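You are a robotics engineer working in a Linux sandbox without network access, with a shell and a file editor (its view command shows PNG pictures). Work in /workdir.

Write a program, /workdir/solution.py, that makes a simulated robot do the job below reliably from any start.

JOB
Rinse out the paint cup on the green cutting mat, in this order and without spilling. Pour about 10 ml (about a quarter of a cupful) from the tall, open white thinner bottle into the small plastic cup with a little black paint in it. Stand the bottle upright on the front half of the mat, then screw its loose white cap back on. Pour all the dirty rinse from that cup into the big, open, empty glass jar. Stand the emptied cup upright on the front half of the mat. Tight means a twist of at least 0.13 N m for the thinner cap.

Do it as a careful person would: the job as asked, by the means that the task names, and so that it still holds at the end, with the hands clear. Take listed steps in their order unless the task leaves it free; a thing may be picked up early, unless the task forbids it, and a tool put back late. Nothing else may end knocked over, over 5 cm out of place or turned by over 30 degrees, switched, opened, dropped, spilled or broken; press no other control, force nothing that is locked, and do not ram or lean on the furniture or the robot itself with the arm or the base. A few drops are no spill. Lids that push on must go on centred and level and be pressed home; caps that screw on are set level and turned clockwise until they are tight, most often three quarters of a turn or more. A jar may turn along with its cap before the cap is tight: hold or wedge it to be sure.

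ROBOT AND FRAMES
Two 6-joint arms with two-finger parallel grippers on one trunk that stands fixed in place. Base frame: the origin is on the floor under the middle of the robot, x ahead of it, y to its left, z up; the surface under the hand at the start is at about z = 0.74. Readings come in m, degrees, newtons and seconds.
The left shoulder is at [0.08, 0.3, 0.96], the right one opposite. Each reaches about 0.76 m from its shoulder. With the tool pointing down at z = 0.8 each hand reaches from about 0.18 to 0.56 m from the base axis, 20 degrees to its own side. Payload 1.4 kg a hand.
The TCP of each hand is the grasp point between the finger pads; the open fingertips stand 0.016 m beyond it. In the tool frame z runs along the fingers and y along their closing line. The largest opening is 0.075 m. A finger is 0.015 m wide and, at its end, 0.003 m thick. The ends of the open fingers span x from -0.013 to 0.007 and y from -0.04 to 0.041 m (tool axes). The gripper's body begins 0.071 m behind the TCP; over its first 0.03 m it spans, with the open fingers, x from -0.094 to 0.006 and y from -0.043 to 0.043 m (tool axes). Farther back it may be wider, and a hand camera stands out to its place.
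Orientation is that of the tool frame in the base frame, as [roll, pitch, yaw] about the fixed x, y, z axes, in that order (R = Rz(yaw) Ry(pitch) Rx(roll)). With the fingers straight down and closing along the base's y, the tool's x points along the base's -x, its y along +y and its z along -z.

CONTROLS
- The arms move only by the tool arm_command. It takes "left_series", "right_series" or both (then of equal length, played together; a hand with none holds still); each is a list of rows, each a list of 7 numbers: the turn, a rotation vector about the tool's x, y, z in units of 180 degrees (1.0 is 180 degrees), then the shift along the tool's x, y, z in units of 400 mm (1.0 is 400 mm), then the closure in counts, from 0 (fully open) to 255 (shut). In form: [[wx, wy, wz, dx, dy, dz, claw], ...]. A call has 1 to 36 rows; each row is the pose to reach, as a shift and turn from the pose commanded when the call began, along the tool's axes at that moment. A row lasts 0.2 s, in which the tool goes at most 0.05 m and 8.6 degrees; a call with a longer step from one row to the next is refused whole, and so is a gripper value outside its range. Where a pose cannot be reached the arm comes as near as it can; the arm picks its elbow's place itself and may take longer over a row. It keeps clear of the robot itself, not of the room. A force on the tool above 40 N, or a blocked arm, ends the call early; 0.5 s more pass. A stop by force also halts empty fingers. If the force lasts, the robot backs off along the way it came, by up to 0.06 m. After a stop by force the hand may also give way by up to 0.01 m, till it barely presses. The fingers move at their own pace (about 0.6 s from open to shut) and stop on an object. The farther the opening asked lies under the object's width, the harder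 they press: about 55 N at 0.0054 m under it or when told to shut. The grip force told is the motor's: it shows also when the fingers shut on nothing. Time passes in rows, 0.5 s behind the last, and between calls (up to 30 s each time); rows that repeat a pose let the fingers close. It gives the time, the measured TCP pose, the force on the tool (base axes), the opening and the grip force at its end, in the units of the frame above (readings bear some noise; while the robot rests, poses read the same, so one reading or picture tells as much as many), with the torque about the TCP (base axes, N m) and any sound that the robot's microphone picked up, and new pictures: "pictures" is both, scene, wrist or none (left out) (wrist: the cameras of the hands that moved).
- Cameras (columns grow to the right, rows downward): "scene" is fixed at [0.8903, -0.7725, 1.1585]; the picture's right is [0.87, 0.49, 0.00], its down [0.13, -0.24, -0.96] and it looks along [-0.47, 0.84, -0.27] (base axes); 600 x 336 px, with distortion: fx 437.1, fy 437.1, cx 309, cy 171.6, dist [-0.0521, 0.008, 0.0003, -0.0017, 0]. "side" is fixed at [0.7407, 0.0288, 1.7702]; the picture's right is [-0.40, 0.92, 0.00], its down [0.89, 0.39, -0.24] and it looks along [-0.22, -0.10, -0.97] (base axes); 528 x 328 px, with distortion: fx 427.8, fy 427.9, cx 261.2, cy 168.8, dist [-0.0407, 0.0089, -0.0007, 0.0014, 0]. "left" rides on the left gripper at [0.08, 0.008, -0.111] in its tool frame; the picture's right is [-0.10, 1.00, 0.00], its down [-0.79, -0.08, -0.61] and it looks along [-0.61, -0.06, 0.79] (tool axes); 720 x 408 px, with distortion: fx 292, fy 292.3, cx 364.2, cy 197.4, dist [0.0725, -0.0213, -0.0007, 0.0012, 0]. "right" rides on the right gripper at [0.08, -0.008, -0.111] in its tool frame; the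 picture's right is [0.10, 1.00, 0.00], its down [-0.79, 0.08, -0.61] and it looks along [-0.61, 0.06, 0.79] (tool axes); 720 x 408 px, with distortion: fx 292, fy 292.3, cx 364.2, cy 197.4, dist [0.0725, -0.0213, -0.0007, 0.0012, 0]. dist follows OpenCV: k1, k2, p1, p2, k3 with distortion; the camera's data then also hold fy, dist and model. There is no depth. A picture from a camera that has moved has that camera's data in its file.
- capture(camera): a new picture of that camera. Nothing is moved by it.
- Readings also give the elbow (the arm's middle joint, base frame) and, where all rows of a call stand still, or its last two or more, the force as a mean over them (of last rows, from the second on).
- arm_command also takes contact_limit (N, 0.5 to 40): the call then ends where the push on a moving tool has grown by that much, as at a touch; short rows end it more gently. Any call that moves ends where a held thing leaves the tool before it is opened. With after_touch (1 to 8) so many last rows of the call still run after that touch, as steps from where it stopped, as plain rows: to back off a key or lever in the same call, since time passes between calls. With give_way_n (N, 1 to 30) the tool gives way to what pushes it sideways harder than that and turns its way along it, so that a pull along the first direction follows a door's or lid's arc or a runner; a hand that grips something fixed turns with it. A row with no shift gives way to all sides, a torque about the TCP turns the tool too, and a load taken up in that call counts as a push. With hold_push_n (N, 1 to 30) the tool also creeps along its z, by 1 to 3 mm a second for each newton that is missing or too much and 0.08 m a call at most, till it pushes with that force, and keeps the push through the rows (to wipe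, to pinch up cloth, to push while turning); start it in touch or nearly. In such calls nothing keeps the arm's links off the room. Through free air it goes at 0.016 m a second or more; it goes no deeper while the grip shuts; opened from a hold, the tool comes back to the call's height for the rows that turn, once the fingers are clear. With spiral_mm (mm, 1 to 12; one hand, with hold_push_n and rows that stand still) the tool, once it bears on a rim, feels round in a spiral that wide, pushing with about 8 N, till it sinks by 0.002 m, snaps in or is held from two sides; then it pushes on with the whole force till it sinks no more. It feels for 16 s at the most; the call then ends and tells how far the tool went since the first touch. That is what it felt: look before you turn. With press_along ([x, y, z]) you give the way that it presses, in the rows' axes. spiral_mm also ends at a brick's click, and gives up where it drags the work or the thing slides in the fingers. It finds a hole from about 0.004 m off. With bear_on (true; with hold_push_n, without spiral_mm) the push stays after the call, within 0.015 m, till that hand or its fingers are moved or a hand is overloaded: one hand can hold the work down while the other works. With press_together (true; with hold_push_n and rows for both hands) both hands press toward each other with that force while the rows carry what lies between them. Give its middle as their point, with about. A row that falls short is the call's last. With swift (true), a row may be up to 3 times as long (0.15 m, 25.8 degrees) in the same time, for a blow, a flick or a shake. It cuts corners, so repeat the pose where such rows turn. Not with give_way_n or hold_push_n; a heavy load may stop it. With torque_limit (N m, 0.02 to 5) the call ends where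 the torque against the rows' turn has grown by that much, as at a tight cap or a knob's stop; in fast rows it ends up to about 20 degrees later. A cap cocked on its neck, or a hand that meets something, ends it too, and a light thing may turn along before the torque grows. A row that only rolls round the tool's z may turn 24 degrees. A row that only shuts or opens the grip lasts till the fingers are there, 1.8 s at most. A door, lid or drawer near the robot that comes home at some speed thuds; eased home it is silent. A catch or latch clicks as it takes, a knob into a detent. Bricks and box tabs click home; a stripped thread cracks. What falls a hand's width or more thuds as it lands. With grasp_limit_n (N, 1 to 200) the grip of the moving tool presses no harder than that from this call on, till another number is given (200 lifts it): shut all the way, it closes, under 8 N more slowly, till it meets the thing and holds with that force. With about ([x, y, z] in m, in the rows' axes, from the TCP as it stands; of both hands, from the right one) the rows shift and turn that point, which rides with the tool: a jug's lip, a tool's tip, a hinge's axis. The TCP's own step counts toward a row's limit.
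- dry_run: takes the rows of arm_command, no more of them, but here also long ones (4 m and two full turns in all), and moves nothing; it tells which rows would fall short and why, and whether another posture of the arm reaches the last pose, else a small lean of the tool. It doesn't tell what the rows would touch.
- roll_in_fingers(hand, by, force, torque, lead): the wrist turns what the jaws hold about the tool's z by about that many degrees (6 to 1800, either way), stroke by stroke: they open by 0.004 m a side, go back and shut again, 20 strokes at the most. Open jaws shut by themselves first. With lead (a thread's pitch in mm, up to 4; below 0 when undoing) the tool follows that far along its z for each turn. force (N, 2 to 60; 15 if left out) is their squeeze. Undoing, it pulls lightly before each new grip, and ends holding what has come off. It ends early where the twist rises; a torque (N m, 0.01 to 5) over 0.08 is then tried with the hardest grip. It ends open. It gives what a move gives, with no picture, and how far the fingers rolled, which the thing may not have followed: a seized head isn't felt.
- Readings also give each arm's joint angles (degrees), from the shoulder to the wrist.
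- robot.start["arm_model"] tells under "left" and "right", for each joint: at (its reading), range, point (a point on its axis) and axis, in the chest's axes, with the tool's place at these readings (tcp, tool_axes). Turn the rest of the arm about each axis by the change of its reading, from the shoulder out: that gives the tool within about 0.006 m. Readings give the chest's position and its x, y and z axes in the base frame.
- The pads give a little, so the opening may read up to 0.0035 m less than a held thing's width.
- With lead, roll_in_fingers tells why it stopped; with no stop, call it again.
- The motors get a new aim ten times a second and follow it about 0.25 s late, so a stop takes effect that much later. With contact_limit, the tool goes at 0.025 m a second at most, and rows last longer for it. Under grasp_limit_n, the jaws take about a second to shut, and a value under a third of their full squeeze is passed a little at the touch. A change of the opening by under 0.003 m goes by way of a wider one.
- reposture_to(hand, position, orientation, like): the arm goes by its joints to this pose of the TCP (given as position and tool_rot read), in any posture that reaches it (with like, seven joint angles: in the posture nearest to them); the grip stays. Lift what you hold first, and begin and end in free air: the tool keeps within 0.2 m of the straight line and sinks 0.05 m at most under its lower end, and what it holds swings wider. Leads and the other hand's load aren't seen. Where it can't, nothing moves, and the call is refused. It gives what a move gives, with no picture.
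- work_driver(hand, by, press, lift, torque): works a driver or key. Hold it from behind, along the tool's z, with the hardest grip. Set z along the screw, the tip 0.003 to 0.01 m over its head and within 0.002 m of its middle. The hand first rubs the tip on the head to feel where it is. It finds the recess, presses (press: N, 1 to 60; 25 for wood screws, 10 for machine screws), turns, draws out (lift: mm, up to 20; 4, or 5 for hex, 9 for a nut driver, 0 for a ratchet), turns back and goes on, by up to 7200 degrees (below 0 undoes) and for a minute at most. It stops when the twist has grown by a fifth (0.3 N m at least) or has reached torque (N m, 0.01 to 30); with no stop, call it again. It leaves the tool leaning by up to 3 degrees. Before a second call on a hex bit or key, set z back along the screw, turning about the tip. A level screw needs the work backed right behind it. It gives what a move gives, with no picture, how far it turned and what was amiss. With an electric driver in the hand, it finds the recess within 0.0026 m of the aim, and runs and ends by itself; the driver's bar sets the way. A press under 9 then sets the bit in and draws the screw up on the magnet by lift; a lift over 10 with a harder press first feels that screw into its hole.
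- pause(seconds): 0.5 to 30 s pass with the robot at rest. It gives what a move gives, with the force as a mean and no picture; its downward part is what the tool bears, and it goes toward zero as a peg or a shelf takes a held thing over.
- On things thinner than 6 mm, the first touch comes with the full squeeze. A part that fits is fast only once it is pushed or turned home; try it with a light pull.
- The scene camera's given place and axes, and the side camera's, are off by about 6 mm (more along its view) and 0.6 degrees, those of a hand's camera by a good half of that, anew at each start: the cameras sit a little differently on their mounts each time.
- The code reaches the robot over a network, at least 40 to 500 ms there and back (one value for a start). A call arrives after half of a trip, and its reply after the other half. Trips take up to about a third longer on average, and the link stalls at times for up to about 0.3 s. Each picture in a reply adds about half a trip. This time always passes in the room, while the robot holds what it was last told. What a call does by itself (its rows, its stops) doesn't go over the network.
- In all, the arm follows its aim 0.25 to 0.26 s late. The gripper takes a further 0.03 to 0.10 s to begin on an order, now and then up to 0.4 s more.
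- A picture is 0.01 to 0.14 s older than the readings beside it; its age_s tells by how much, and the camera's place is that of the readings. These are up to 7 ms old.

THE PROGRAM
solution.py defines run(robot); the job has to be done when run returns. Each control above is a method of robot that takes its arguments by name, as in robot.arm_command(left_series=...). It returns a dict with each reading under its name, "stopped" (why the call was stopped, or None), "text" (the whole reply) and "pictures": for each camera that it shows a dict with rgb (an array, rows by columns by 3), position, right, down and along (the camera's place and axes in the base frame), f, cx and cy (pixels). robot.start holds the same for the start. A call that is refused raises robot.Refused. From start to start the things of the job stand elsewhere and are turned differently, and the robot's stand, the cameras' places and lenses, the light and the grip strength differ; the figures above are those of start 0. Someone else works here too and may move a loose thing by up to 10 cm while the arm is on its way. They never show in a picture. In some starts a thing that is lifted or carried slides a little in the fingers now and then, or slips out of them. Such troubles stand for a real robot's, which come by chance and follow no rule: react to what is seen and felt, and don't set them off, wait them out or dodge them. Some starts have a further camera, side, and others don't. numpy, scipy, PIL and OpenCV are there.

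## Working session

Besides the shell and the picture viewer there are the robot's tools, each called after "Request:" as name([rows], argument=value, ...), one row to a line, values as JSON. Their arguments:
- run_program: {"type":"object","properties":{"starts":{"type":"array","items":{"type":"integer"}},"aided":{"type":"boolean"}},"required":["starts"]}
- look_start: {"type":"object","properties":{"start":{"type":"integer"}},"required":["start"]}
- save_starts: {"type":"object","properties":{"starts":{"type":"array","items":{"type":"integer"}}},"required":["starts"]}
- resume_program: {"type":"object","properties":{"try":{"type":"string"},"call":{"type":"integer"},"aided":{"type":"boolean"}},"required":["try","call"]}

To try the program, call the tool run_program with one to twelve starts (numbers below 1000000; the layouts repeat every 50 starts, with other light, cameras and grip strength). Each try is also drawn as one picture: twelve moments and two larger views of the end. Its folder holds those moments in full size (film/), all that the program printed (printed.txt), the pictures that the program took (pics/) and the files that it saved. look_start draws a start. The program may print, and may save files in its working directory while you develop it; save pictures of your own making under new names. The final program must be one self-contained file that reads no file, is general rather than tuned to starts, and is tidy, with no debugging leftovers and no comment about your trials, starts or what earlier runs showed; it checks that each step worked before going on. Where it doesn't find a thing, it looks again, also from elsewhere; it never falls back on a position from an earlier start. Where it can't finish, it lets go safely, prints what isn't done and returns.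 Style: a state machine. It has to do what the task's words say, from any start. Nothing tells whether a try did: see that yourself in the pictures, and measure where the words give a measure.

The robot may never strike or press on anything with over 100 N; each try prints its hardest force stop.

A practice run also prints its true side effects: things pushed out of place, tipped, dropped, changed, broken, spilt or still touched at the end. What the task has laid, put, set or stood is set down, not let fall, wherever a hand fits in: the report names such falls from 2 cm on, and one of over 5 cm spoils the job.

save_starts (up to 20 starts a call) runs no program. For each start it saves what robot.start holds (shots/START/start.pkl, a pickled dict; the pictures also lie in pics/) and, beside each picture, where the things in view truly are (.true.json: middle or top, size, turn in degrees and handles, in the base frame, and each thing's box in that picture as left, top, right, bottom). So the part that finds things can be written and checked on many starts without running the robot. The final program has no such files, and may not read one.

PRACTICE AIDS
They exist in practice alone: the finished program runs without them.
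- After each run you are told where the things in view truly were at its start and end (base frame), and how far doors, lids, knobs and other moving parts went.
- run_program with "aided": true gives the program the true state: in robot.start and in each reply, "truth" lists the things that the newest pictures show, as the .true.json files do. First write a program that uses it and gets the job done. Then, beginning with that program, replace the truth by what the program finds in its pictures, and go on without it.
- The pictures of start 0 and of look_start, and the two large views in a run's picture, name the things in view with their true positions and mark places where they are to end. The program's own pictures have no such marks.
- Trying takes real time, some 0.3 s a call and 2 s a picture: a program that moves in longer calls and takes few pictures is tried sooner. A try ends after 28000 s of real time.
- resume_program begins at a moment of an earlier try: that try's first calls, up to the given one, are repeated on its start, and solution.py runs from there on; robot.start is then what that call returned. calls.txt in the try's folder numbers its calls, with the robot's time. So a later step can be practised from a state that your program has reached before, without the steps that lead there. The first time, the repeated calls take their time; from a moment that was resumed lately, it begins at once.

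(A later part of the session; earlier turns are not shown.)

Request:
run_program(starts=[625,700,701,703,707,708,710,714,716,720,727,729])

```text
start 625: the program ran to its end; ended at 461 s after 285 calls; force stops 0; side effects: none; picture: runs/047_start625/film.png
truly, at the start (base frame, m): thinner bottle middle [0.651, -0.006, 0.831], turned 115.0 degrees; paint cup middle [0.516, 0.158, 0.761], turned 0.0 degrees; green cutting mat top [0.54, -0.1, 0.742], turned -90.0 degrees; waste jar middle [0.462, -0.192, 0.788], turned -178.0 degrees; spare airbrush middle [0.548, -0.418, 0.82], turned 162.0 degrees; spare airbrush middle [0.516, 0.452, 0.829], turned -68.0 degrees; spare airbrush holder middle [0.517, 0.438, 0.793], turned -90.0 degrees; pipette middle [0.535, -0.143, 0.746], turned 88.0 degrees; spare airbrush middle [0.595, -0.418, 0.82], turned 162.0 degrees; airbrush cup lid middle [0.464, 0.098, 0.745], turned -90.0 degrees; bottle cap middle [0.622, 0.414, 0.868], turned -90.0 degrees; water bottle middle [0.622, 0.414, 0.807], turned -90.0 degrees; cotton wad middle [0.625, -0.256, 0.75]; spare airbrush middle [0.646, -0.418, 0.82], turned 162.0 degrees; paint cap middle [0.677, -0.361, 0.788], turned -142.0 degrees; bottle cap middle [0.65, 0.465, 0.908], turned -82.0 degrees
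truly, at the end (base frame, m): thinner bottle middle [0.459, 0.019, 0.831], turned 136.0 degrees; paint cup middle [0.587, -0.128, 0.761], turned -33.0 degrees; green cutting mat top [0.54, -0.1, 0.742], turned -90.0 degrees; waste jar middle [0.462, -0.192, 0.788], turned -178.0 degrees; spare airbrush middle [0.516, 0.452, 0.829], turned -68.0 degrees; thinner cap middle [0.459, 0.019, 0.915], turned 15.0 degrees; spare airbrush middle [0.548, -0.418, 0.82], turned 162.0 degrees; spare airbrush holder middle [0.517, 0.438, 0.793], turned -90.0 degrees; bottle cap middle [0.622, 0.414, 0.868], turned -90.0 degrees; pipette bulb middle [0.533, -0.202, 0.754], slid to -0.0 (shut 0.0, open 0.005); spare airbrush middle [0.595, -0.418, 0.82], turned 162.0 degrees; bottle cap middle [0.65, 0.465, 0.908], turned -82.0 degrees; pipette middle [0.535, -0.143, 0.746], turned 88.0 degrees; airbrush cup lid middle [0.464, 0.098, 0.745], turned -90.0 degrees; water bottle middle [0.622, 0.414, 0.807], turned -90.0 degrees; airbrush middle [0.495, -0.608, 0.827], turned -76.0 degrees
truly, parts that move: pipette bulb slides from 0 (shut) to 5 (open) mm: -0 at the start, -0 to -0 on the way, -0 at the end; red clamp lever turns from 0 (shut) to 40 (open) degrees: -0 at the start, -0 to -0 on the way, -0 at the end; grey clamp lever turns from 0 (shut) to 40 (open) degrees: -0 at the start, -0 to -0 on the way, -0 at the end; silver stick's clip lever turns from 0 (shut) to 20 (open) degrees: -0 at the start, -0 to -0 on the way, -0 at the end; beige stick's clip lever turns from 0 (shut) to 20 (open) degrees: -0 at the start, -0 to -0 on the way, -0 at the end; grey clamp lever turns from 0 (shut) to 40 (open) degrees: -0 at the start, -0 to -0 on the way, -0 at the end; grey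 clamp lever turns from 0 (shut) to 40 (open) degrees: -0 at the start, -0 to -0 on the way, -0 at the end; grey clamp lever turns from 0 (shut) to 40 (open) degrees: -0 at the start, -0 to -0 on the way, -0 at the end
All steps are done.

start 700: the program ran to its end; ended at 508 s after 289 calls; force stops 0; side effects: none; picture: runs/047_start700/film.png
truly, at the start (base frame, m): thinner bottle middle [0.692, -0.011, 0.831], turned 61.0 degrees; paint cup middle [0.568, 0.123, 0.761], turned -71.0 degrees; green cutting mat top [0.59, -0.1, 0.742], turned -90.0 degrees; waste jar middle [0.512, -0.113, 0.788], turned 138.0 degrees; spare airbrush middle [0.566, 0.452, 0.829], turned -68.0 degrees; spare airbrush holder middle [0.567, 0.438, 0.793], turned -90.0 degrees; spare airbrush middle [0.598, -0.418, 0.82], turned 162.0 degrees; pipette bulb middle [0.583, -0.202, 0.754], slid to -0.0 (shut 0.0, open 0.005); pipette middle [0.585, -0.143, 0.746], turned 88.0 degrees; airbrush cup lid middle [0.514, 0.098, 0.745], turned -90.0 degrees; spare airbrush middle [0.645, -0.418, 0.82], turned 162.0 degrees; bottle cap middle [0.672, 0.414, 0.868], turned -90.0 degrees; water bottle middle [0.672, 0.414, 0.807], turned -90.0 degrees; cotton wad middle [0.675, -0.256, 0.75]; spare airbrush middle [0.696, -0.418, 0.82], turned 162.0 degrees; airbrush holder middle [0.523, -0.596, 0.791], turned -90.0 degrees
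truly, at the end (base frame, m): thinner bottle middle [0.522, -0.296, 0.831], turned -21.0 degrees; paint cup middle [0.5, -0.022, 0.761], turned -95.0 degrees; green cutting mat top [0.59, -0.1, 0.742], turned -90.0 degrees; waste jar middle [0.512, -0.113, 0.788], turned 138.0 degrees; thinner cap middle [0.522, -0.296, 0.915], turned -80.0 degrees; spare airbrush middle [0.566, 0.452, 0.829], turned -68.0 degrees; spare airbrush middle [0.598, -0.418, 0.82], turned 162.0 degrees; spare airbrush holder middle [0.567, 0.438, 0.793], turned -90.0 degrees; bottle cap middle [0.672, 0.414, 0.868], turned -90.0 degrees; spare airbrush middle [0.645, -0.418, 0.82], turned 162.0 degrees; airbrush cup lid middle [0.514, 0.098, 0.745], turned -90.0 degrees; pipette middle [0.585, -0.143, 0.746], turned 88.0 degrees; airbrush middle [0.545, -0.608, 0.827], turned -76.0 degrees; bottle cap middle [0.7, 0.465, 0.908], turned -82.0 degrees
truly, parts that move: pipette bulb slides from 0 (shut) to 5 (open) mm: -0 at the start, -0 to -0 on the way, -0 at the end; beige stick's clip lever turns from 0 (shut) to 20 (open) degrees: -0 at the start, -0 to -0 on the way, -0 at the end; red clamp lever turns from 0 (shut) to 40 (open) degrees: -0 at the start, -0 to -0 on the way, -0 at the end; grey clamp lever turns from 0 (shut) to 40 (open) degrees: -0 at the start, -0 to -0 on the way, -0 at the end; grey clamp lever turns from 0 (shut) to 40 (open) degrees: -0 at the start, -0 to -0 on the way, -0 at the end; silver stick's clip lever turns from 0 (shut) to 20 (open) degrees: -0 at the start, -0 to -0 on the way, -0 at the end; grey clamp lever turns from 0 (shut) to 40 (open) degrees: -0 at the start, -0 to -0 on the way, -0 at the end; grey clamp lever turns from 0 (shut) to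 40 (open) degrees: -0 at the start, -0 to -0 on the way, -0 at the end
All steps are done.

start 701: the program ran to its end; ended at 508 s after 308 calls; force stops 0; side effects: none; picture: runs/047_start701/film.png
truly, at the start (base frame, m): thinner bottle middle [0.659, -0.004, 0.831], turned 104.0 degrees; paint cup middle [0.52, 0.081, 0.761], turned -19.0 degrees; green cutting mat top [0.54, -0.1, 0.742], turned -90.0 degrees; waste jar middle [0.46, -0.202, 0.788], turned 94.0 degrees; spare airbrush middle [0.516, 0.452, 0.829], turned -68.0 degrees; spare airbrush middle [0.548, -0.418, 0.82], turned 162.0 degrees; spare airbrush holder middle [0.517, 0.438, 0.793], turned -90.0 degrees; pipette middle [0.535, -0.143, 0.746], turned 88.0 degrees; spare airbrush middle [0.595, -0.418, 0.82], turned 162.0 degrees; airbrush cup lid middle [0.464, 0.098, 0.745], turned -90.0 degrees; water bottle middle [0.622, 0.414, 0.807], turned -90.0 degrees; cotton wad middle [0.625, -0.256, 0.75]; spare airbrush middle [0.646, -0.418, 0.82], turned 162.0 degrees; bottle cap middle [0.65, 0.465, 0.908], turned -82.0 degrees; paint cap middle [0.677, -0.361, 0.788], turned -142.0 degrees; acrylic thinner bottle middle [0.65, 0.465, 0.827], turned -82.0 degrees
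truly, at the end (base frame, m): thinner bottle middle [0.456, -0.028, 0.831], turned 135.0 degrees; paint cup middle [0.602, -0.147, 0.761], turned 53.0 degrees; green cutting mat top [0.54, -0.1, 0.742], turned -90.0 degrees; waste jar middle [0.46, -0.202, 0.788], turned 94.0 degrees; spare airbrush middle [0.516, 0.452, 0.829], turned -68.0 degrees; thinner cap middle [0.456, -0.028, 0.915], turned -22.0 degrees; spare airbrush middle [0.548, -0.418, 0.82], turned 162.0 degrees; spare airbrush holder middle [0.517, 0.438, 0.793], turned -90.0 degrees; bottle cap middle [0.622, 0.414, 0.868], turned -90.0 degrees; spare airbrush middle [0.595, -0.418, 0.82], turned 162.0 degrees; bottle cap middle [0.65, 0.465, 0.908], turned -82.0 degrees; pipette middle [0.535, -0.143, 0.746], turned 88.0 degrees; airbrush cup lid middle [0.464, 0.098, 0.745], turned -90.0 degrees; airbrush middle [0.495, -0.608, 0.827], turned -76.0 degrees; water bottle middle [0.622, 0.414, 0.807], turned -90.0 degrees; spare airbrush middle [0.646, -0.418, 0.82], turned 162.0 degrees
truly, parts that move: pipette bulb slides from 0 (shut) to 5 (open) mm: -0 at the start, -0 to -0 on the way, -0 at the end; beige stick's clip lever turns from 0 (shut) to 20 (open) degrees: -0 at the start, -0 to -0 on the way, -0 at the end; red clamp lever turns from 0 (shut) to 40 (open) degrees: -0 at the start, -0 to -0 on the way, -0 at the end; grey clamp lever turns from 0 (shut) to 40 (open) degrees: -0 at the start, -0 to -0 on the way, -0 at the end; grey clamp lever turns from 0 (shut) to 40 (open) degrees: -0 at the start, -0 to -0 on the way, -0 at the end; grey clamp lever turns from 0 (shut) to 40 (open) degrees: -0 at the start, -0 to -0 on the way, -0 at the end; silver stick's clip lever turns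 from 0 (shut) to 20 (open) degrees: -0 at the start, -0 to -0 on the way, -0 at the end; grey clamp lever turns from 0 (shut) to 40 (open) degrees: -0 at the start, -0 to -0 on the way, -0 at the end
All steps are done.

start 703: the program ran to its end; ended at 524 s after 306 calls; force stops 0; side effects: none; picture: runs/047_start703/film.png
truly, at the start (base frame, m): thinner bottle middle [0.655, 0.035, 0.831], turned -129.0 degrees; paint cup middle [0.525, 0.152, 0.761], turned -25.0 degrees; green cutting mat top [0.54, -0.05, 0.742], turned -90.0 degrees; waste jar middle [0.452, -0.038, 0.788], turned 85.0 degrees; spare airbrush middle [0.548, -0.368, 0.82], turned 162.0 degrees; airbrush cup lid middle [0.464, 0.148, 0.745], turned -90.0 degrees; spare airbrush middle [0.595, -0.368, 0.82], turned 162.0 degrees; pipette bulb middle [0.533, -0.152, 0.754], slid to -0.0 (shut 0.0, open 0.005); spare airbrush middle [0.516, 0.502, 0.829], turned -68.0 degrees; spare airbrush holder middle [0.517, 0.488, 0.793], turned -90.0 degrees; pipette middle [0.535, -0.093, 0.746], turned 88.0 degrees; spare airbrush middle [0.646, -0.368, 0.82], turned 162.0 degrees; bottle cap middle [0.622, 0.464, 0.868], turned -90.0 degrees; airbrush trigger middle [0.499, -0.557, 0.846], slid to -0.0 (shut 0.0, open 0.004); cotton wad middle [0.625, -0.206, 0.75]; airbrush middle [0.495, -0.558, 0.827], turned -76.0 degrees
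truly, at the end (base frame, m): thinner bottle middle [0.488, -0.218, 0.831], turned -108.0 degrees; paint cup middle [0.457, 0.042, 0.761], turned -55.0 degrees; green cutting mat top [0.54, -0.05, 0.742], turned -90.0 degrees; waste jar middle [0.452, -0.038, 0.788], turned 85.0 degrees; thinner cap middle [0.488, -0.218, 0.915], turned -39.0 degrees; spare airbrush middle [0.548, -0.368, 0.82], turned 162.0 degrees; spare airbrush middle [0.516, 0.502, 0.829], turned -68.0 degrees; airbrush trigger middle [0.499, -0.557, 0.846], slid to -0.0 (shut 0.0, open 0.004); airbrush cup lid middle [0.464, 0.148, 0.745], turned -90.0 degrees; spare airbrush middle [0.595, -0.368, 0.82], turned 162.0 degrees; airbrush middle [0.495, -0.558, 0.827], turned -76.0 degrees; bottle cap middle [0.622, 0.464, 0.868], turned -90.0 degrees; spare airbrush holder middle [0.517, 0.488, 0.793], turned -90.0 degrees; airbrush holder middle [0.473, -0.546, 0.791], turned -90.0 degrees; bottle cap middle [0.65, 0.515, 0.908], turned -82.0 degrees; spare airbrush middle [0.646, -0.368, 0.82], turned 162.0 degrees
truly, parts that move: pipette bulb slides from 0 (shut) to 5 (open) mm: -0 at the start, -0 to -0 on the way, -0 at the end; airbrush trigger slides from 0 (shut) to 4 (open) mm: -0 at the start, -0 to -0 on the way, -0 at the end; beige stick's clip lever turns from 0 (shut) to 20 (open) degrees: -0 at the start, -0 to -0 on the way, -0 at the end; red clamp lever turns from 0 (shut) to 40 (open) degrees: -0 at the start, -0 to -0 on the way, -0 at the end; grey clamp lever turns from 0 (shut) to 40 (open) degrees: -0 at the start, -0 to -0 on the way, -0 at the end; grey clamp lever turns from 0 (shut) to 40 (open) degrees: -0 at the start, -0 to -0 on the way, -0 at the end; grey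 clamp lever turns from 0 (shut) to 40 (open) degrees: -0 at the start, -0 to -0 on the way, -0 at the end; silver stick's clip lever turns from 0 (shut) to 20 (open) degrees: -0 at the start, -0 to -0 on the way, -0 at the end
inspect: the cup is no longer where it stood
All steps are done.

start 707: the program ran to its end; ended at 579 s after 319 calls; force stops 0; side effects: none; picture: runs/047_start707/film.png
truly, at the start (base frame, m): thinner bottle middle [0.702, -0.059, 0.831], turned 108.0 degrees; paint cup middle [0.57, 0.061, 0.761], turned 62.0 degrees; green cutting mat top [0.59, -0.15, 0.742], turned -90.0 degrees; waste jar middle [0.499, -0.17, 0.788], turned -38.0 degrees; spare airbrush middle [0.566, 0.402, 0.829], turned -68.0 degrees; spare airbrush holder middle [0.567, 0.388, 0.793], turned -90.0 degrees; pipette bulb middle [0.583, -0.252, 0.754], slid to -0.0 (shut 0.0, open 0.005); pipette middle [0.585, -0.193, 0.746], turned 88.0 degrees; spare airbrush middle [0.598, -0.468, 0.82], turned 162.0 degrees; bottle cap middle [0.672, 0.364, 0.868], turned -90.0 degrees; water bottle middle [0.672, 0.364, 0.807], turned -90.0 degrees; spare airbrush middle [0.645, -0.468, 0.82], turned 162.0 degrees; cotton wad middle [0.675, -0.306, 0.75]; airbrush cup lid middle [0.514, 0.048, 0.745], turned -90.0 degrees; thinner cap middle [0.64, -0.14, 0.75], turned -90.0 degrees; bottle cap middle [0.7, 0.415, 0.908], turned -82.0 degrees
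truly, at the end (base frame, m): thinner bottle middle [0.505, -0.062, 0.831], turned 91.0 degrees; paint cup middle [0.504, -0.269, 0.761], turned 110.0 degrees; green cutting mat top [0.59, -0.15, 0.742], turned -90.0 degrees; waste jar middle [0.499, -0.17, 0.788], turned -38.0 degrees; thinner cap middle [0.505, -0.062, 0.915], turned -82.0 degrees; spare airbrush middle [0.566, 0.402, 0.829], turned -68.0 degrees; spare airbrush holder middle [0.567, 0.388, 0.793], turned -90.0 degrees; spare airbrush middle [0.598, -0.468, 0.82], turned 162.0 degrees; pipette bulb middle [0.583, -0.252, 0.754], slid to -0.0 (shut 0.0, open 0.005); bottle cap middle [0.672, 0.364, 0.868], turned -90.0 degrees; pipette middle [0.585, -0.193, 0.746], turned 88.0 degrees; spare airbrush middle [0.645, -0.468, 0.82], turned 162.0 degrees; bottle cap middle [0.7, 0.415, 0.908], turned -82.0 degrees
truly, parts that move: pipette bulb slides from 0 (shut) to 5 (open) mm: -0 at the start, -0 to -0 on the way, -0 at the end; beige stick's clip lever turns from 0 (shut) to 20 (open) degrees: -0 at the start, -0 to -0 on the way, -0 at the end; red clamp lever turns from 0 (shut) to 40 (open) degrees: -0 at the start, -0 to -0 on the way, -0 at the end; grey clamp lever turns from 0 (shut) to 40 (open) degrees: -0 at the start, -0 to -0 on the way, -0 at the end; silver stick's clip lever turns from 0 (shut) to 20 (open) degrees: -0 at the start, -0 to -0 on the way, -0 at the end; grey clamp lever turns from 0 (shut) to 40 (open) degrees: -0 at the start, -0 to -0 on the way, -0 at the end; grey clamp lever turns from 0 (shut) to 40 (open) degrees: -0 at the start, -0 to -0 on the way, -0 at the end; grey clamp lever turns from 0 (shut) to 40 (open) degrees: -0 at the start, -0 to -0 on the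 way, -0 at the end
All steps are done.

start 708: the program ran to its end; ended at 588 s after 278 calls; force stops 0; side effects: none; picture: runs/047_start708/film.png
truly, at the start (base frame, m): thinner bottle middle [0.586, -0.002, 0.831], turned -54.0 degrees; paint cup middle [0.468, 0.126, 0.761], turned 71.0 degrees; green cutting mat top [0.49, -0.1, 0.742], turned -90.0 degrees; waste jar middle [0.407, -0.123, 0.788], turned -91.0 degrees; spare airbrush middle [0.498, -0.418, 0.82], turned 162.0 degrees; spare airbrush middle [0.466, 0.452, 0.829], turned -68.0 degrees; spare airbrush middle [0.545, -0.418, 0.82], turned 162.0 degrees; spare airbrush holder middle [0.467, 0.438, 0.793], turned -90.0 degrees; pipette middle [0.485, -0.143, 0.746], turned 88.0 degrees; bottle cap middle [0.572, 0.414, 0.868], turned -90.0 degrees; cotton wad middle [0.575, -0.256, 0.75]; water bottle middle [0.572, 0.414, 0.807], turned -90.0 degrees; spare airbrush middle [0.596, -0.418, 0.82], turned 162.0 degrees; airbrush cup lid middle [0.414, 0.098, 0.745], turned -90.0 degrees; paint cap middle [0.627, -0.361, 0.788], turned -142.0 degrees; bottle cap middle [0.6, 0.465, 0.908], turned -82.0 degrees
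truly, at the end (base frame, m): thinner bottle middle [0.423, -0.27, 0.831], turned -165.0 degrees; paint cup middle [0.4, -0.012, 0.761], turned 30.0 degrees; green cutting mat top [0.49, -0.1, 0.742], turned -90.0 degrees; waste jar middle [0.407, -0.123, 0.788], turned -91.0 degrees; thinner cap middle [0.423, -0.27, 0.915], turned 15.0 degrees; spare airbrush middle [0.466, 0.452, 0.829], turned -68.0 degrees; spare airbrush middle [0.498, -0.418, 0.82], turned 162.0 degrees; bottle cap middle [0.572, 0.414, 0.868], turned -90.0 degrees; spare airbrush middle [0.545, -0.418, 0.82], turned 162.0 degrees; spare airbrush holder middle [0.467, 0.438, 0.793], turned -90.0 degrees; bottle cap middle [0.6, 0.465, 0.908], turned -82.0 degrees; pipette middle [0.485, -0.143, 0.746], turned 88.0 degrees; water bottle middle [0.572, 0.414, 0.807], turned -90.0 degrees; airbrush trigger middle [0.449, -0.607, 0.846], slid to -0.0 (shut 0.0, open 0.004); spare airbrush middle [0.596, -0.418, 0.82], turned 162.0 degrees; airbrush cup lid middle [0.414, 0.098, 0.745], turned -90.0 degrees
truly, parts that move: beige stick's clip lever turns from 0 (shut) to 20 (open) degrees: -0 at the start, -0 to -0 on the way, -0 at the end; pipette bulb slides from 0 (shut) to 5 (open) mm: -0 at the start, -0 to -0 on the way, -0 at the end; airbrush trigger slides from 0 (shut) to 4 (open) mm: -0 at the start, -0 to -0 on the way, -0 at the end; red clamp lever turns from 0 (shut) to 40 (open) degrees: -0 at the start, -0 to -0 on the way, -0 at the end; grey clamp lever turns from 0 (shut) to 40 (open) degrees: -0 at the start, -0 to -0 on the way, -0 at the end; grey clamp lever turns from 0 (shut) to 40 (open) degrees: -0 at the start, -0 to -0 on the way, -0 at the end; silver stick's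 clip lever turns from 0 (shut) to 20 (open) degrees: -0 at the start, -0 to -0 on the way, -0 at the end; grey clamp lever turns from 0 (shut) to 40 (open) degrees: -0 at the start, -0 to -0 on the way, -0 at the end
All steps are done.

start 710: the program ran to its end; ended at 492 s after 302 calls; force stops 0; side effects: none; picture: runs/047_start710/film.png
truly, at the start (base frame, m): thinner bottle middle [0.596, 0.003, 0.831], turned 63.0 degrees; paint cup middle [0.471, 0.072, 0.761], turned -110.0 degrees; green cutting mat top [0.49, -0.1, 0.742], turned -90.0 degrees; waste jar middle [0.414, -0.207, 0.788], turned -156.0 degrees; spare airbrush middle [0.498, -0.418, 0.82], turned 162.0 degrees; spare airbrush middle [0.466, 0.452, 0.829], turned -68.0 degrees; spare airbrush middle [0.545, -0.418, 0.82], turned 162.0 degrees; spare airbrush holder middle [0.467, 0.438, 0.793], turned -90.0 degrees; pipette middle [0.485, -0.143, 0.746], turned 88.0 degrees; bottle cap middle [0.572, 0.414, 0.868], turned -90.0 degrees; cotton wad middle [0.575, -0.256, 0.75]; water bottle middle [0.572, 0.414, 0.807], turned -90.0 degrees; spare airbrush middle [0.596, -0.418, 0.82], turned 162.0 degrees; airbrush cup lid middle [0.414, 0.098, 0.745], turned -90.0 degrees; paint cap middle [0.627, -0.361, 0.788], turned -142.0 degrees; bottle cap middle [0.6, 0.465, 0.908], turned -82.0 degrees
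truly, at the end (base frame, m): thinner bottle middle [0.408, -0.042, 0.831], turned 66.0 degrees; paint cup middle [0.403, -0.22, 0.761], turned -62.0 degrees; green cutting mat top [0.49, -0.1, 0.742], turned -90.0 degrees; waste jar middle [0.416, -0.137, 0.788], turned -160.0 degrees; spare airbrush middle [0.466, 0.452, 0.829], turned -68.0 degrees; thinner cap middle [0.408, -0.042, 0.915], turned 1.0 degrees; spare airbrush middle [0.498, -0.418, 0.82], turned 162.0 degrees; bottle cap middle [0.572, 0.414, 0.868], turned -90.0 degrees; spare airbrush holder middle [0.467, 0.438, 0.793], turned -90.0 degrees; spare airbrush middle [0.545, -0.418, 0.82], turned 162.0 degrees; bottle cap middle [0.6, 0.465, 0.908], turned -82.0 degrees; pipette bulb middle [0.483, -0.202, 0.754], slid to -0.0 (shut 0.0, open 0.005); water bottle middle [0.572, 0.414, 0.807], turned -90.0 degrees; pipette middle [0.485, -0.143, 0.746], turned 88.0 degrees; airbrush cup lid middle [0.414, 0.098, 0.745], turned -90.0 degrees; spare airbrush middle [0.596, -0.418, 0.82], turned 162.0 degrees
truly, parts that move: pipette bulb slides from 0 (shut) to 5 (open) mm: -0 at the start, -0 to -0 on the way, -0 at the end; red clamp lever turns from 0 (shut) to 40 (open) degrees: -0 at the start, -0 to -0 on the way, -0 at the end; grey clamp lever turns from 0 (shut) to 40 (open) degrees: -0 at the start, -0 to -0 on the way, -0 at the end; grey clamp lever turns from 0 (shut) to 40 (open) degrees: -0 at the start, -0 to -0 on the way, -0 at the end; grey clamp lever turns from 0 (shut) to 40 (open) degrees: -0 at the start, -0 to -0 on the way, -0 at the end; silver stick's clip lever turns from 0 (shut) to 20 (open) degrees: -0 at the start, -0 to -0 on the way, -0 at the end; beige stick's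 clip lever turns from 0 (shut) to 20 (open) degrees: -0 at the start, -0 to -0 on the way, -0 at the end; grey clamp lever turns from 0 (shut) to 40 (open) degrees: -0 at the start, -0 to -0 on the way, -0 at the end
empty_cup: the jar is no longer where it stood
All steps are done.

start 714: the program ran to its end; ended at 640 s after 319 calls; force stops 0; side effects: none; picture: runs/047_start714/film.png
truly, at the start (base frame, m): thinner bottle middle [0.576, -0.002, 0.831], turned -112.0 degrees; paint cup middle [0.478, 0.124, 0.761], turned -86.0 degrees; green cutting mat top [0.49, -0.1, 0.742], turned -90.0 degrees; waste jar middle [0.39, 0.005, 0.788], turned -87.0 degrees; spare airbrush middle [0.498, -0.418, 0.82], turned 162.0 degrees; spare airbrush middle [0.466, 0.452, 0.829], turned -68.0 degrees; pipette bulb middle [0.483, -0.202, 0.754], slid to -0.0 (shut 0.0, open 0.005); spare airbrush middle [0.545, -0.418, 0.82], turned 162.0 degrees; spare airbrush holder middle [0.467, 0.438, 0.793], turned -90.0 degrees; bottle cap middle [0.572, 0.414, 0.868], turned -90.0 degrees; pipette middle [0.485, -0.143, 0.746], turned 88.0 degrees; cotton wad middle [0.575, -0.256, 0.75]; water bottle middle [0.572, 0.414, 0.807], turned -90.0 degrees; spare airbrush middle [0.596, -0.418, 0.82], turned 162.0 degrees; airbrush cup lid middle [0.414, 0.098, 0.745], turned -90.0 degrees; paint cap middle [0.627, -0.361, 0.788], turned -142.0 degrees
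truly, at the end (base frame, m): thinner bottle middle [0.425, -0.165, 0.831], turned -122.0 degrees; paint cup middle [0.494, 0.094, 0.761], turned -106.0 degrees; green cutting mat top [0.49, -0.1, 0.742], turned -90.0 degrees; waste jar middle [0.39, 0.005, 0.788], turned -87.0 degrees; thinner cap middle [0.425, -0.165, 0.915], turned -21.0 degrees; spare airbrush middle [0.466, 0.452, 0.829], turned -68.0 degrees; spare airbrush middle [0.498, -0.418, 0.82], turned 162.0 degrees; bottle cap middle [0.572, 0.414, 0.868], turned -90.0 degrees; spare airbrush holder middle [0.467, 0.438, 0.793], turned -90.0 degrees; spare airbrush middle [0.545, -0.418, 0.82], turned 162.0 degrees; bottle cap middle [0.6, 0.465, 0.908], turned -82.0 degrees; pipette bulb middle [0.483, -0.202, 0.754], slid to -0.0 (shut 0.0, open 0.005); pipette middle [0.485, -0.143, 0.746], turned 88.0 degrees; water bottle middle [0.572, 0.414, 0.807], turned -90.0 degrees; spare airbrush middle [0.596, -0.418, 0.82], turned 162.0 degrees; airbrush cup lid middle [0.414, 0.098, 0.745], turned -90.0 degrees
truly, parts that move: pipette bulb slides from 0 (shut) to 5 (open) mm: -0 at the start, -0 to -0 on the way, -0 at the end; beige stick's clip lever turns from 0 (shut) to 20 (open) degrees: -0 at the start, -0 to -0 on the way, -0 at the end; red clamp lever turns from 0 (shut) to 40 (open) degrees: -0 at the start, -0 to -0 on the way, -0 at the end; grey clamp lever turns from 0 (shut) to 40 (open) degrees: -0 at the start, -0 to -0 on the way, -0 at the end; grey clamp lever turns from 0 (shut) to 40 (open) degrees: -0 at the start, -0 to -0 on the way, -0 at the end; silver stick's clip lever turns from 0 (shut) to 20 (open) degrees: -0 at the start, -0 to -0 on the way, -0 at the end;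 grey clamp lever turns from 0 (shut) to 40 (open) degrees: -0 at the start, -0 to -0 on the way, -0 at the end; grey clamp lever turns from 0 (shut) to 40 (open) degrees: -0 at the start, -0 to -0 on the way, -0 at the end
All steps are done.

start 716: the program ran to its end; ended at 518 s after 292 calls; force stops 0; side effects: none; picture: runs/047_start716/film.png
truly, at the start (base frame, m): thinner bottle middle [0.633, -0.008, 0.831], turned 171.0 degrees; paint cup middle [0.521, 0.072, 0.761], turned -110.0 degrees; green cutting mat top [0.54, -0.1, 0.742], turned -90.0 degrees; waste jar middle [0.473, -0.22, 0.788], turned -9.0 degrees; spare airbrush middle [0.548, -0.418, 0.82], turned 162.0 degrees; spare airbrush middle [0.516, 0.452, 0.829], turned -68.0 degrees; spare airbrush holder middle [0.517, 0.438, 0.793], turned -90.0 degrees; pipette middle [0.535, -0.143, 0.746], turned 88.0 degrees; spare airbrush middle [0.595, -0.418, 0.82], turned 162.0 degrees; bottle cap middle [0.622, 0.414, 0.868], turned -90.0 degrees; airbrush cup lid middle [0.464, 0.098, 0.745], turned -90.0 degrees; water bottle middle [0.622, 0.414, 0.807], turned -90.0 degrees; cotton wad middle [0.625, -0.256, 0.75]; spare airbrush middle [0.646, -0.418, 0.82], turned 162.0 degrees; paint cap middle [0.677, -0.361, 0.788], turned -142.0 degrees; bottle cap middle [0.65, 0.465, 0.908], turned -82.0 degrees
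truly, at the end (base frame, m): thinner bottle middle [0.458, -0.026, 0.831], turned -161.0 degrees; paint cup middle [0.602, -0.173, 0.761], turned -123.0 degrees; green cutting mat top [0.54, -0.1, 0.742], turned -90.0 degrees; waste jar middle [0.473, -0.22, 0.788], turned -9.0 degrees; spare airbrush middle [0.516, 0.452, 0.829], turned -68.0 degrees; thinner cap middle [0.458, -0.026, 0.915], turned -39.0 degrees; spare airbrush middle [0.548, -0.418, 0.82], turned 162.0 degrees; spare airbrush holder middle [0.517, 0.438, 0.793], turned -90.0 degrees; bottle cap middle [0.622, 0.414, 0.868], turned -90.0 degrees; spare airbrush middle [0.595, -0.418, 0.82], turned 162.0 degrees; bottle cap middle [0.65, 0.465, 0.908], turned -82.0 degrees; airbrush cup lid middle [0.464, 0.098, 0.745], turned -90.0 degrees; pipette middle [0.535, -0.143, 0.746], turned 88.0 degrees; airbrush middle [0.495, -0.608, 0.827], turned -76.0 degrees; water bottle middle [0.622, 0.414, 0.807], turned -90.0 degrees; spare airbrush middle [0.646, -0.418, 0.82], turned 162.0 degrees
truly, parts that move: beige stick's clip lever turns from 0 (shut) to 20 (open) degrees: -0 at the start, -0 to -0 on the way, -0 at the end; red clamp lever turns from 0 (shut) to 40 (open) degrees: -0 at the start, -0 to -0 on the way, -0 at the end; grey clamp lever turns from 0 (shut) to 40 (open) degrees: -0 at the start, -0 to -0 on the way, -0 at the end; pipette bulb slides from 0 (shut) to 5 (open) mm: -0 at the start, -0 to -0 on the way, -0 at the end; grey clamp lever turns from 0 (shut) to 40 (open) degrees: -0 at the start, -0 to -0 on the way, -0 at the end; grey clamp lever turns from 0 (shut) to 40 (open) degrees: -0 at the start, -0 to -0 on the way, -0 at the end; silver stick's clip lever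 turns from 0 (shut) to 20 (open) degrees: -0 at the start, -0 to -0 on the way, -0 at the end; grey clamp lever turns from 0 (shut) to 40 (open) degrees: -0 at the start, -0 to -0 on the way, -0 at the end
All steps are done.

start 720: the program ran to its end; ended at 554 s after 333 calls; force stops 0; side effects: none; picture: runs/047_start720/film.png
truly, at the start (base frame, m): thinner bottle middle [0.578, -0.064, 0.831], turned -110.0 degrees; paint cup middle [0.454, 0.1, 0.761], turned 80.0 degrees; green cutting mat top [0.49, -0.15, 0.742], turned -90.0 degrees; waste jar middle [0.398, -0.294, 0.788], turned 131.0 degrees; spare airbrush middle [0.466, 0.402, 0.829], turned -68.0 degrees; pipette bulb middle [0.483, -0.252, 0.754], slid to -0.0 (shut 0.0, open 0.005); spare airbrush holder middle [0.467, 0.388, 0.793], turned -90.0 degrees; pipette middle [0.485, -0.193, 0.746], turned 88.0 degrees; water bottle middle [0.572, 0.364, 0.807], turned -90.0 degrees; spare airbrush middle [0.498, -0.468, 0.82], turned 162.0 degrees; cotton wad middle [0.575, -0.306, 0.75]; spare airbrush middle [0.545, -0.468, 0.82], turned 162.0 degrees; bottle cap middle [0.6, 0.415, 0.908], turned -82.0 degrees; acrylic thinner bottle middle [0.6, 0.415, 0.827], turned -82.0 degrees; thinner cap middle [0.54, -0.14, 0.75], turned -90.0 degrees; spare airbrush middle [0.596, -0.468, 0.82], turned 162.0 degrees
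truly, at the end (base frame, m): thinner bottle middle [0.403, -0.111, 0.831], turned -167.0 degrees; paint cup middle [0.538, -0.212, 0.761], turned 33.0 degrees; green cutting mat top [0.49, -0.15, 0.742], turned -90.0 degrees; waste jar middle [0.398, -0.294, 0.788], turned 131.0 degrees; thinner cap middle [0.403, -0.111, 0.915], turned -59.0 degrees; spare airbrush middle [0.466, 0.402, 0.829], turned -68.0 degrees; bottle cap middle [0.572, 0.364, 0.868], turned -90.0 degrees; spare airbrush holder middle [0.467, 0.388, 0.793], turned -90.0 degrees; bottle cap middle [0.6, 0.415, 0.908], turned -82.0 degrees; spare airbrush middle [0.498, -0.468, 0.82], turned 162.0 degrees; pipette middle [0.485, -0.193, 0.746], turned 88.0 degrees; water bottle middle [0.572, 0.364, 0.807], turned -90.0 degrees; spare airbrush middle [0.545, -0.468, 0.82], turned 162.0 degrees; acrylic thinner bottle middle [0.6, 0.415, 0.827], turned -82.0 degrees; cotton wad middle [0.575, -0.307, 0.75]; spare airbrush middle [0.596, -0.468, 0.82], turned 162.0 degrees
truly, parts that move: pipette bulb slides from 0 (shut) to 5 (open) mm: -0 at the start, -0 to -0 on the way, -0 at the end; beige stick's clip lever turns from 0 (shut) to 20 (open) degrees: -0 at the start, -0 to -0 on the way, -0 at the end; red clamp lever turns from 0 (shut) to 40 (open) degrees: -0 at the start, -0 to -0 on the way, -0 at the end; grey clamp lever turns from 0 (shut) to 40 (open) degrees: -0 at the start, -0 to -0 on the way, -0 at the end; grey clamp lever turns from 0 (shut) to 40 (open) degrees: -0 at the start, -0 to -0 on the way, -0 at the end; grey clamp lever turns from 0 (shut) to 40 (open) degrees: -0 at the start, -0 to -0 on the way, -0 at the end; silver stick's clip lever turns from 0 (shut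) to 20 (open) degrees: -0 at the start, -0 to -0 on the way, -0 at the end; grey clamp lever turns from 0 (shut) to 40 (open) degrees: -0 at the start, -0 to -0 on the way, -0 at the end
steady_bottle: the top of the bottle does not look as it should
All steps are done.

start 727: the program ran to its end; ended at 510 s after 293 calls; force stops 0; side effects: none; picture: runs/047_start727/film.png
truly, at the start (base frame, m): thinner bottle middle [0.677, 0.038, 0.831], turned -24.0 degrees; paint cup middle [0.58, 0.154, 0.761], turned 174.0 degrees; green cutting mat top [0.59, -0.05, 0.742], turned -90.0 degrees; waste jar middle [0.508, -0.118, 0.788], turned 119.0 degrees; spare airbrush middle [0.598, -0.368, 0.82], turned 162.0 degrees; airbrush cup lid middle [0.514, 0.148, 0.745], turned -90.0 degrees; spare airbrush middle [0.645, -0.368, 0.82], turned 162.0 degrees; pipette bulb middle [0.583, -0.152, 0.754], slid to -0.0 (shut 0.0, open 0.005); spare airbrush middle [0.566, 0.502, 0.829], turned -68.0 degrees; spare airbrush holder middle [0.567, 0.488, 0.793], turned -90.0 degrees; pipette middle [0.585, -0.093, 0.746], turned 88.0 degrees; airbrush trigger middle [0.549, -0.557, 0.846], slid to -0.0 (shut 0.0, open 0.004); airbrush holder middle [0.523, -0.546, 0.791], turned -90.0 degrees; airbrush middle [0.545, -0.558, 0.827], turned -76.0 degrees; spare airbrush middle [0.696, -0.368, 0.82], turned 162.0 degrees; bottle cap middle [0.672, 0.464, 0.868], turned -90.0 degrees
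truly, at the end (base frame, m): thinner bottle middle [0.502, 0.066, 0.831], turned -6.0 degrees; paint cup middle [0.609, 0.118, 0.761], turned 148.0 degrees; green cutting mat top [0.59, -0.05, 0.742], turned -90.0 degrees; waste jar middle [0.508, -0.118, 0.788], turned 119.0 degrees; thinner cap middle [0.502, 0.066, 0.915], turned -12.0 degrees; spare airbrush middle [0.598, -0.368, 0.82], turned 162.0 degrees; spare airbrush middle [0.566, 0.502, 0.829], turned -68.0 degrees; airbrush middle [0.545, -0.558, 0.827], turned -76.0 degrees; airbrush cup lid middle [0.514, 0.148, 0.745], turned -90.0 degrees; spare airbrush middle [0.645, -0.368, 0.82], turned 162.0 degrees; spare airbrush holder middle [0.567, 0.488, 0.793], turned -90.0 degrees; airbrush holder middle [0.523, -0.546, 0.791], turned -90.0 degrees; bottle cap middle [0.672, 0.464, 0.868], turned -90.0 degrees
truly, parts that move: pipette bulb slides from 0 (shut) to 5 (open) mm: -0 at the start, -0 to -0 on the way, -0 at the end; airbrush trigger slides from 0 (shut) to 4 (open) mm: -0 at the start, -0 to -0 on the way, -0 at the end; beige stick's clip lever turns from 0 (shut) to 20 (open) degrees: -0 at the start, -0 to -0 on the way, -0 at the end; red clamp lever turns from 0 (shut) to 40 (open) degrees: -0 at the start, -0 to -0 on the way, -0 at the end; grey clamp lever turns from 0 (shut) to 40 (open) degrees: -0 at the start, -0 to -0 on the way, -0 at the end; grey clamp lever turns from 0 (shut) to 40 (open) degrees: -0 at the start, -0 to -0 on the way, -0 at the end; grey clamp lever turns from 0 (shut) to 40 (open) degrees: -0 at the start, -0 to -0 on the way, -0 at the end; silver stick's clip lever turns from 0 (shut) to 20 (open) degrees: -0 at the start, -0 to -0 on the way, -0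 at the end
All steps are done.

start 729: the program ran to its end; ended at 576 s after 331 calls; force stops 0; side effects: none; picture: runs/047_start729/film.png
truly, at the start (base frame, m): thinner bottle middle [0.708, 0.014, 0.831], turned 6.0 degrees; paint cup middle [0.573, 0.15, 0.761], turned -172.0 degrees; green cutting mat top [0.59, -0.05, 0.742], turned -90.0 degrees; waste jar middle [0.508, -0.174, 0.788], turned 153.0 degrees; spare airbrush middle [0.598, -0.368, 0.82], turned 162.0 degrees; airbrush cup lid middle [0.514, 0.148, 0.745], turned -90.0 degrees; spare airbrush middle [0.645, -0.368, 0.82], turned 162.0 degrees; pipette bulb middle [0.583, -0.152, 0.754], slid to -0.0 (shut 0.0, open 0.005); spare airbrush middle [0.566, 0.502, 0.829], turned -68.0 degrees; spare airbrush holder middle [0.567, 0.488, 0.793], turned -90.0 degrees; airbrush trigger middle [0.549, -0.557, 0.846], slid to -0.0 (shut 0.0, open 0.004); airbrush holder middle [0.523, -0.546, 0.791], turned -90.0 degrees; pipette middle [0.585, -0.093, 0.746], turned 88.0 degrees; airbrush middle [0.545, -0.558, 0.827], turned -76.0 degrees; spare airbrush middle [0.696, -0.368, 0.82], turned 162.0 degrees; bottle cap middle [0.672, 0.464, 0.868], turned -90.0 degrees
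truly, at the end (base frame, m): thinner bottle middle [0.504, 0.021, 0.831], turned 15.0 degrees; paint cup middle [0.65, -0.123, 0.761], turned -174.0 degrees; green cutting mat top [0.59, -0.05, 0.742], turned -90.0 degrees; waste jar middle [0.508, -0.174, 0.788], turned 153.0 degrees; thinner cap middle [0.504, 0.021, 0.915], turned -24.0 degrees; spare airbrush middle [0.598, -0.368, 0.82], turned 162.0 degrees; spare airbrush middle [0.566, 0.502, 0.829], turned -68.0 degrees; airbrush cup lid middle [0.514, 0.148, 0.745], turned -90.0 degrees; airbrush middle [0.545, -0.558, 0.827], turned -76.0 degrees; spare airbrush middle [0.645, -0.368, 0.82], turned 162.0 degrees; spare airbrush holder middle [0.567, 0.488, 0.793], turned -90.0 degrees; airbrush holder middle [0.523, -0.546, 0.791], turned -90.0 degrees; bottle cap middle [0.672, 0.464, 0.868], turned -90.0 degrees
truly, parts that move: pipette bulb slides from 0 (shut) to 5 (open) mm: -0 at the start, -0 to -0 on the way, -0 at the end; airbrush trigger slides from 0 (shut) to 4 (open) mm: -0 at the start, -0 to -0 on the way, -0 at the end; beige stick's clip lever turns from 0 (shut) to 20 (open) degrees: -0 at the start, -0 to -0 on the way, -0 at the end; red clamp lever turns from 0 (shut) to 40 (open) degrees: -0 at the start, -0 to -0 on the way, -0 at the end; grey clamp lever turns from 0 (shut) to 40 (open) degrees: -0 at the start, -0 to -0 on the way, -0 at the end; silver stick's clip lever turns from 0 (shut) to 20 (open) degrees: -0 at the start, -0 to -0 on the way, -0 at the end
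All steps are done.
```

```bash
cd /workdir; ls; ls runs | tail -15; cat dev/lv.sh; cat dev/final.py; cat dev/mk.sh
```

```text
__pycache__
dev
ld.py
mont.py
pics
runs
shots
solution.py
src
start0
v
045_start647
046_start625
046_start648
047_start625
047_start700
047_start701
047_start703
047_start707
047_start708
047_start710
047_start714
047_start716
047_start720
047_start727
047_start729
#!/bin/bash
for d in /workdir/runs/$1_start*; do echo -n "${d##*_}: "; grep -E " (level|pour|splash|left) " $d/log.txt | grep -v SETBACK | awk '{ if ($3=="level") printf "%.1f ", $4; else if ($3=="left") printf "L%.1f ", $4; else if ($3=="splash") printf "[%.1f]",$4; else printf "|h%.0f s%.0f p%.0f r%.0f| ", $4, $5, $6, $7}'; echo; done
import ast, glob, re, collections
s=''.join(open(f).read() for f in sorted(glob.glob('/workdir/src/[a-f]_*.py')))
drop=set()
for n in ast.walk(ast.parse(s)):
    if isinstance(n,ast.Expr) and isinstance(n.value,ast.Call) and getattr(n.value.func,'id',None)=='note': drop|=set(range(n.lineno,n.end_lineno+1))
s='\n'.join(l for i,l in enumerate(s.split('\n'),1) if i not in drop).rstrip()+'\n\n\ndef run(robot):\n    Job(robot).run()\n'
s=re.sub(r'\n{4,}','\n\n\n',s)
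t=ast.parse(s); open('/workdir/solution.py','w').write(s)
uses=collections.Counter()
for n in ast.walk(t):
    if isinstance(n,ast.Name) and isinstance(n.ctx,ast.Load): uses[n.id]+=1
    if isinstance(n,ast.Attribute) and isinstance(n.ctx,ast.Load): uses[n.attr]+=1
for n in ast.walk(t):
    if isinstance(n,(ast.FunctionDef,ast.ClassDef)) and not uses[n.name] and n.name!='__init__': print('unused def',n.name)
    if isinstance(n,ast.Attribute) and isinstance(n.ctx,ast.Store) and not uses[n.attr]: print('unused attr',n.attr)
    if isinstance(n,ast.Name) and isinstance(n.ctx,ast.Store) and not uses[n.id] and n.id!='_': print('unused name',n.id)
    if isinstance(n,ast.alias) and not uses[n.asname or n.name]: print('unused import',n.name)
    if isinstance(n,ast.FunctionDef):
        L={x.id for x in ast.walk(n) if isinstance(x,ast.Name) and isinstance(x.ctx,ast.Load)}
        S={x.id for x in ast.walk(n) if isinstance(x,ast.Name) and isinstance(x.ctx,ast.Store)}|{a.arg for a in n.args.args}
        if S-L-{'_','self'}: print('unused local',n.name,S-L-{'_','self'})
print(len(s.split('\n')),'lines; long:',[(i,len(l)) for i,l in enumerate(s.split('\n'),1) if len(l)>125])
#!/bin/bash
cd /workdir; cat src/[a-f]_*.py dev/log.py dev/${1:-e7}.py > solution.py; python3 -c "import ast;ast.parse(open('solution.py').read())"; date
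```

```bash
cd /workdir; dev/lv.sh 047; grep -n -i "neck\|setback" runs/047_start720/log.txt | cut -c1-300
```

```text
start625: L3.6 |h135 s-60 p18 r16| 3.7 [83.6]3.3 [84.0]2.8 [84.4]4.9 [84.5]6.4 [84.6]9.0 [84.7]10.3 [84.7]11.2 [84.8]12.3 [84.7]13.6 L13.2 L13.2 L0.0 
start700: L3.6 |h130 s-60 p13 r6| 3.6 [83.6]4.3 [84.0]4.0 [84.4]2.4 [84.8]4.4 [85.2]3.6 [85.5]4.4 [86.0]6.7 [86.0]9.0 [86.1]9.7 [86.2]12.7 [86.0]12.7 [86.0]12.7 [86.1]13.7 L14.2 L14.3 L0.0 
start701: L3.6 |h-135 s60 p12 r4| 4.3 [83.7]4.7 [84.1]4.2 [84.4]4.3 [84.8]3.9 [85.2]4.0 [85.5]4.3 [86.0]7.2 [86.0]10.2 [86.0]12.7 [85.8]13.2 L13.6 L13.6 L0.0 
start703: L3.6 |h-128 s60 p18 r14| 4.1 [83.7]3.0 [84.0]3.0 [84.4]3.1 [84.8]3.1 [85.2]4.5 [85.6]5.3 [85.7]6.9 [85.8]8.6 [85.9]10.5 [85.9]10.7 [86.0]13.0 [85.8]13.3 L13.2 L13.1 L0.0 
start707: L3.9 |h-135 s60 p19 r18| 3.4 [83.6]3.6 [84.0]3.3 [84.4]3.3 [84.8]3.3 [85.2]3.4 [85.5]3.9 [85.9]5.0 [86.0]7.1 |h-135 s60 p23 r24| |h-135 s45 p24 r12| 7.2 [85.6]7.4 [86.0]9.6 [86.1]10.3 [86.2]10.7 [86.3]11.7 [86.3]14.8 L14.1 L14.1 L0.0 
start708: L3.6 |h126 s-60 p18 r12| 3.7 [83.6]3.7 [84.0]4.0 [84.4]3.9 |h126 s-60 p22 r22| 3.2 [84.8]2.8 [85.2]3.3 [85.5]6.1 [85.6]6.9 [85.7]8.1 [85.8]9.8 [85.9]12.6 [85.7]13.4 L13.7 L13.7 L0.0 
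start710: L3.9 |h-119 s60 p18 r16| 3.2 [83.6]3.2 [84.0]3.2 [84.4]3.3 [84.8]3.1 [85.2]4.0 [85.5]5.3 [85.7]6.6 [85.8]8.0 [85.9]10.5 [85.9]11.4 [85.9]13.5 L13.4 L13.4 L0.0 
start714: L3.9 |h-123 s60 p18 r15| 3.3 [83.6]3.1 [84.0]3.5 [84.4]2.9 [84.8]3.4 [85.2]4.1 [85.5]6.0 [85.6]8.0 [85.7]9.2 [85.8]10.8 [85.9]11.5 [85.9]12.0 [85.9]12.8 [85.9]14.0 L13.9 L13.9 L0.0 
start716: L3.8 |h-116 s60 p18 r12| 3.6 [83.6]3.4 [84.0]3.6 [84.4]3.8 [84.8]3.4 [85.2]4.0 [85.5]5.9 [85.6]7.1 [85.8]8.8 [85.9]10.5 [85.9]11.6 [85.9]12.8 [85.8]12.9 [85.8]14.3 L14.5 L14.2 L0.0 
start720: L4.0 |h135 s-60 p18 r16| 3.9 [83.6]3.7 [84.0]4.3 [84.4]3.8 [84.8]4.0 [85.2]3.8 [85.5]5.2 [85.7]7.0 [85.7]8.9 [85.8]10.6 [85.9]12.2 [85.8]13.7 L13.7 L13.8 L0.0 
start727: L3.8 |h121 s-60 p18 r16| 4.0 [83.7]4.0 [84.0]3.8 [84.4]3.6 [84.8]2.4 [85.2]4.3 [85.6]5.0 [86.0]6.6 [86.1]9.6 [86.2]11.5 [86.1]14.0 L14.7 L14.3 L0.0 
start729: L3.6 |h121 s-60 p12 r7| 2.9 [83.6]3.9 [84.0]3.7 [84.4]2.2 [84.8]2.9 [85.2]3.5 [85.5]4.2 [86.0]8.0 [86.0]10.0 [86.0]12.3 [85.8]15.0 L14.9 L14.8 L15.2 L0.0 
107:106 c145 neck 0.38 [1.2 -4.0 0.0] [0.18 0.16 0.40] [True, True]
108:107 c145 SETBACK the top of the bottle does not look as it should
121:120 c181 neck 0.42 [-0.4 -2.4 0.0] [0.31 0.04 0.27] [True, True]
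```

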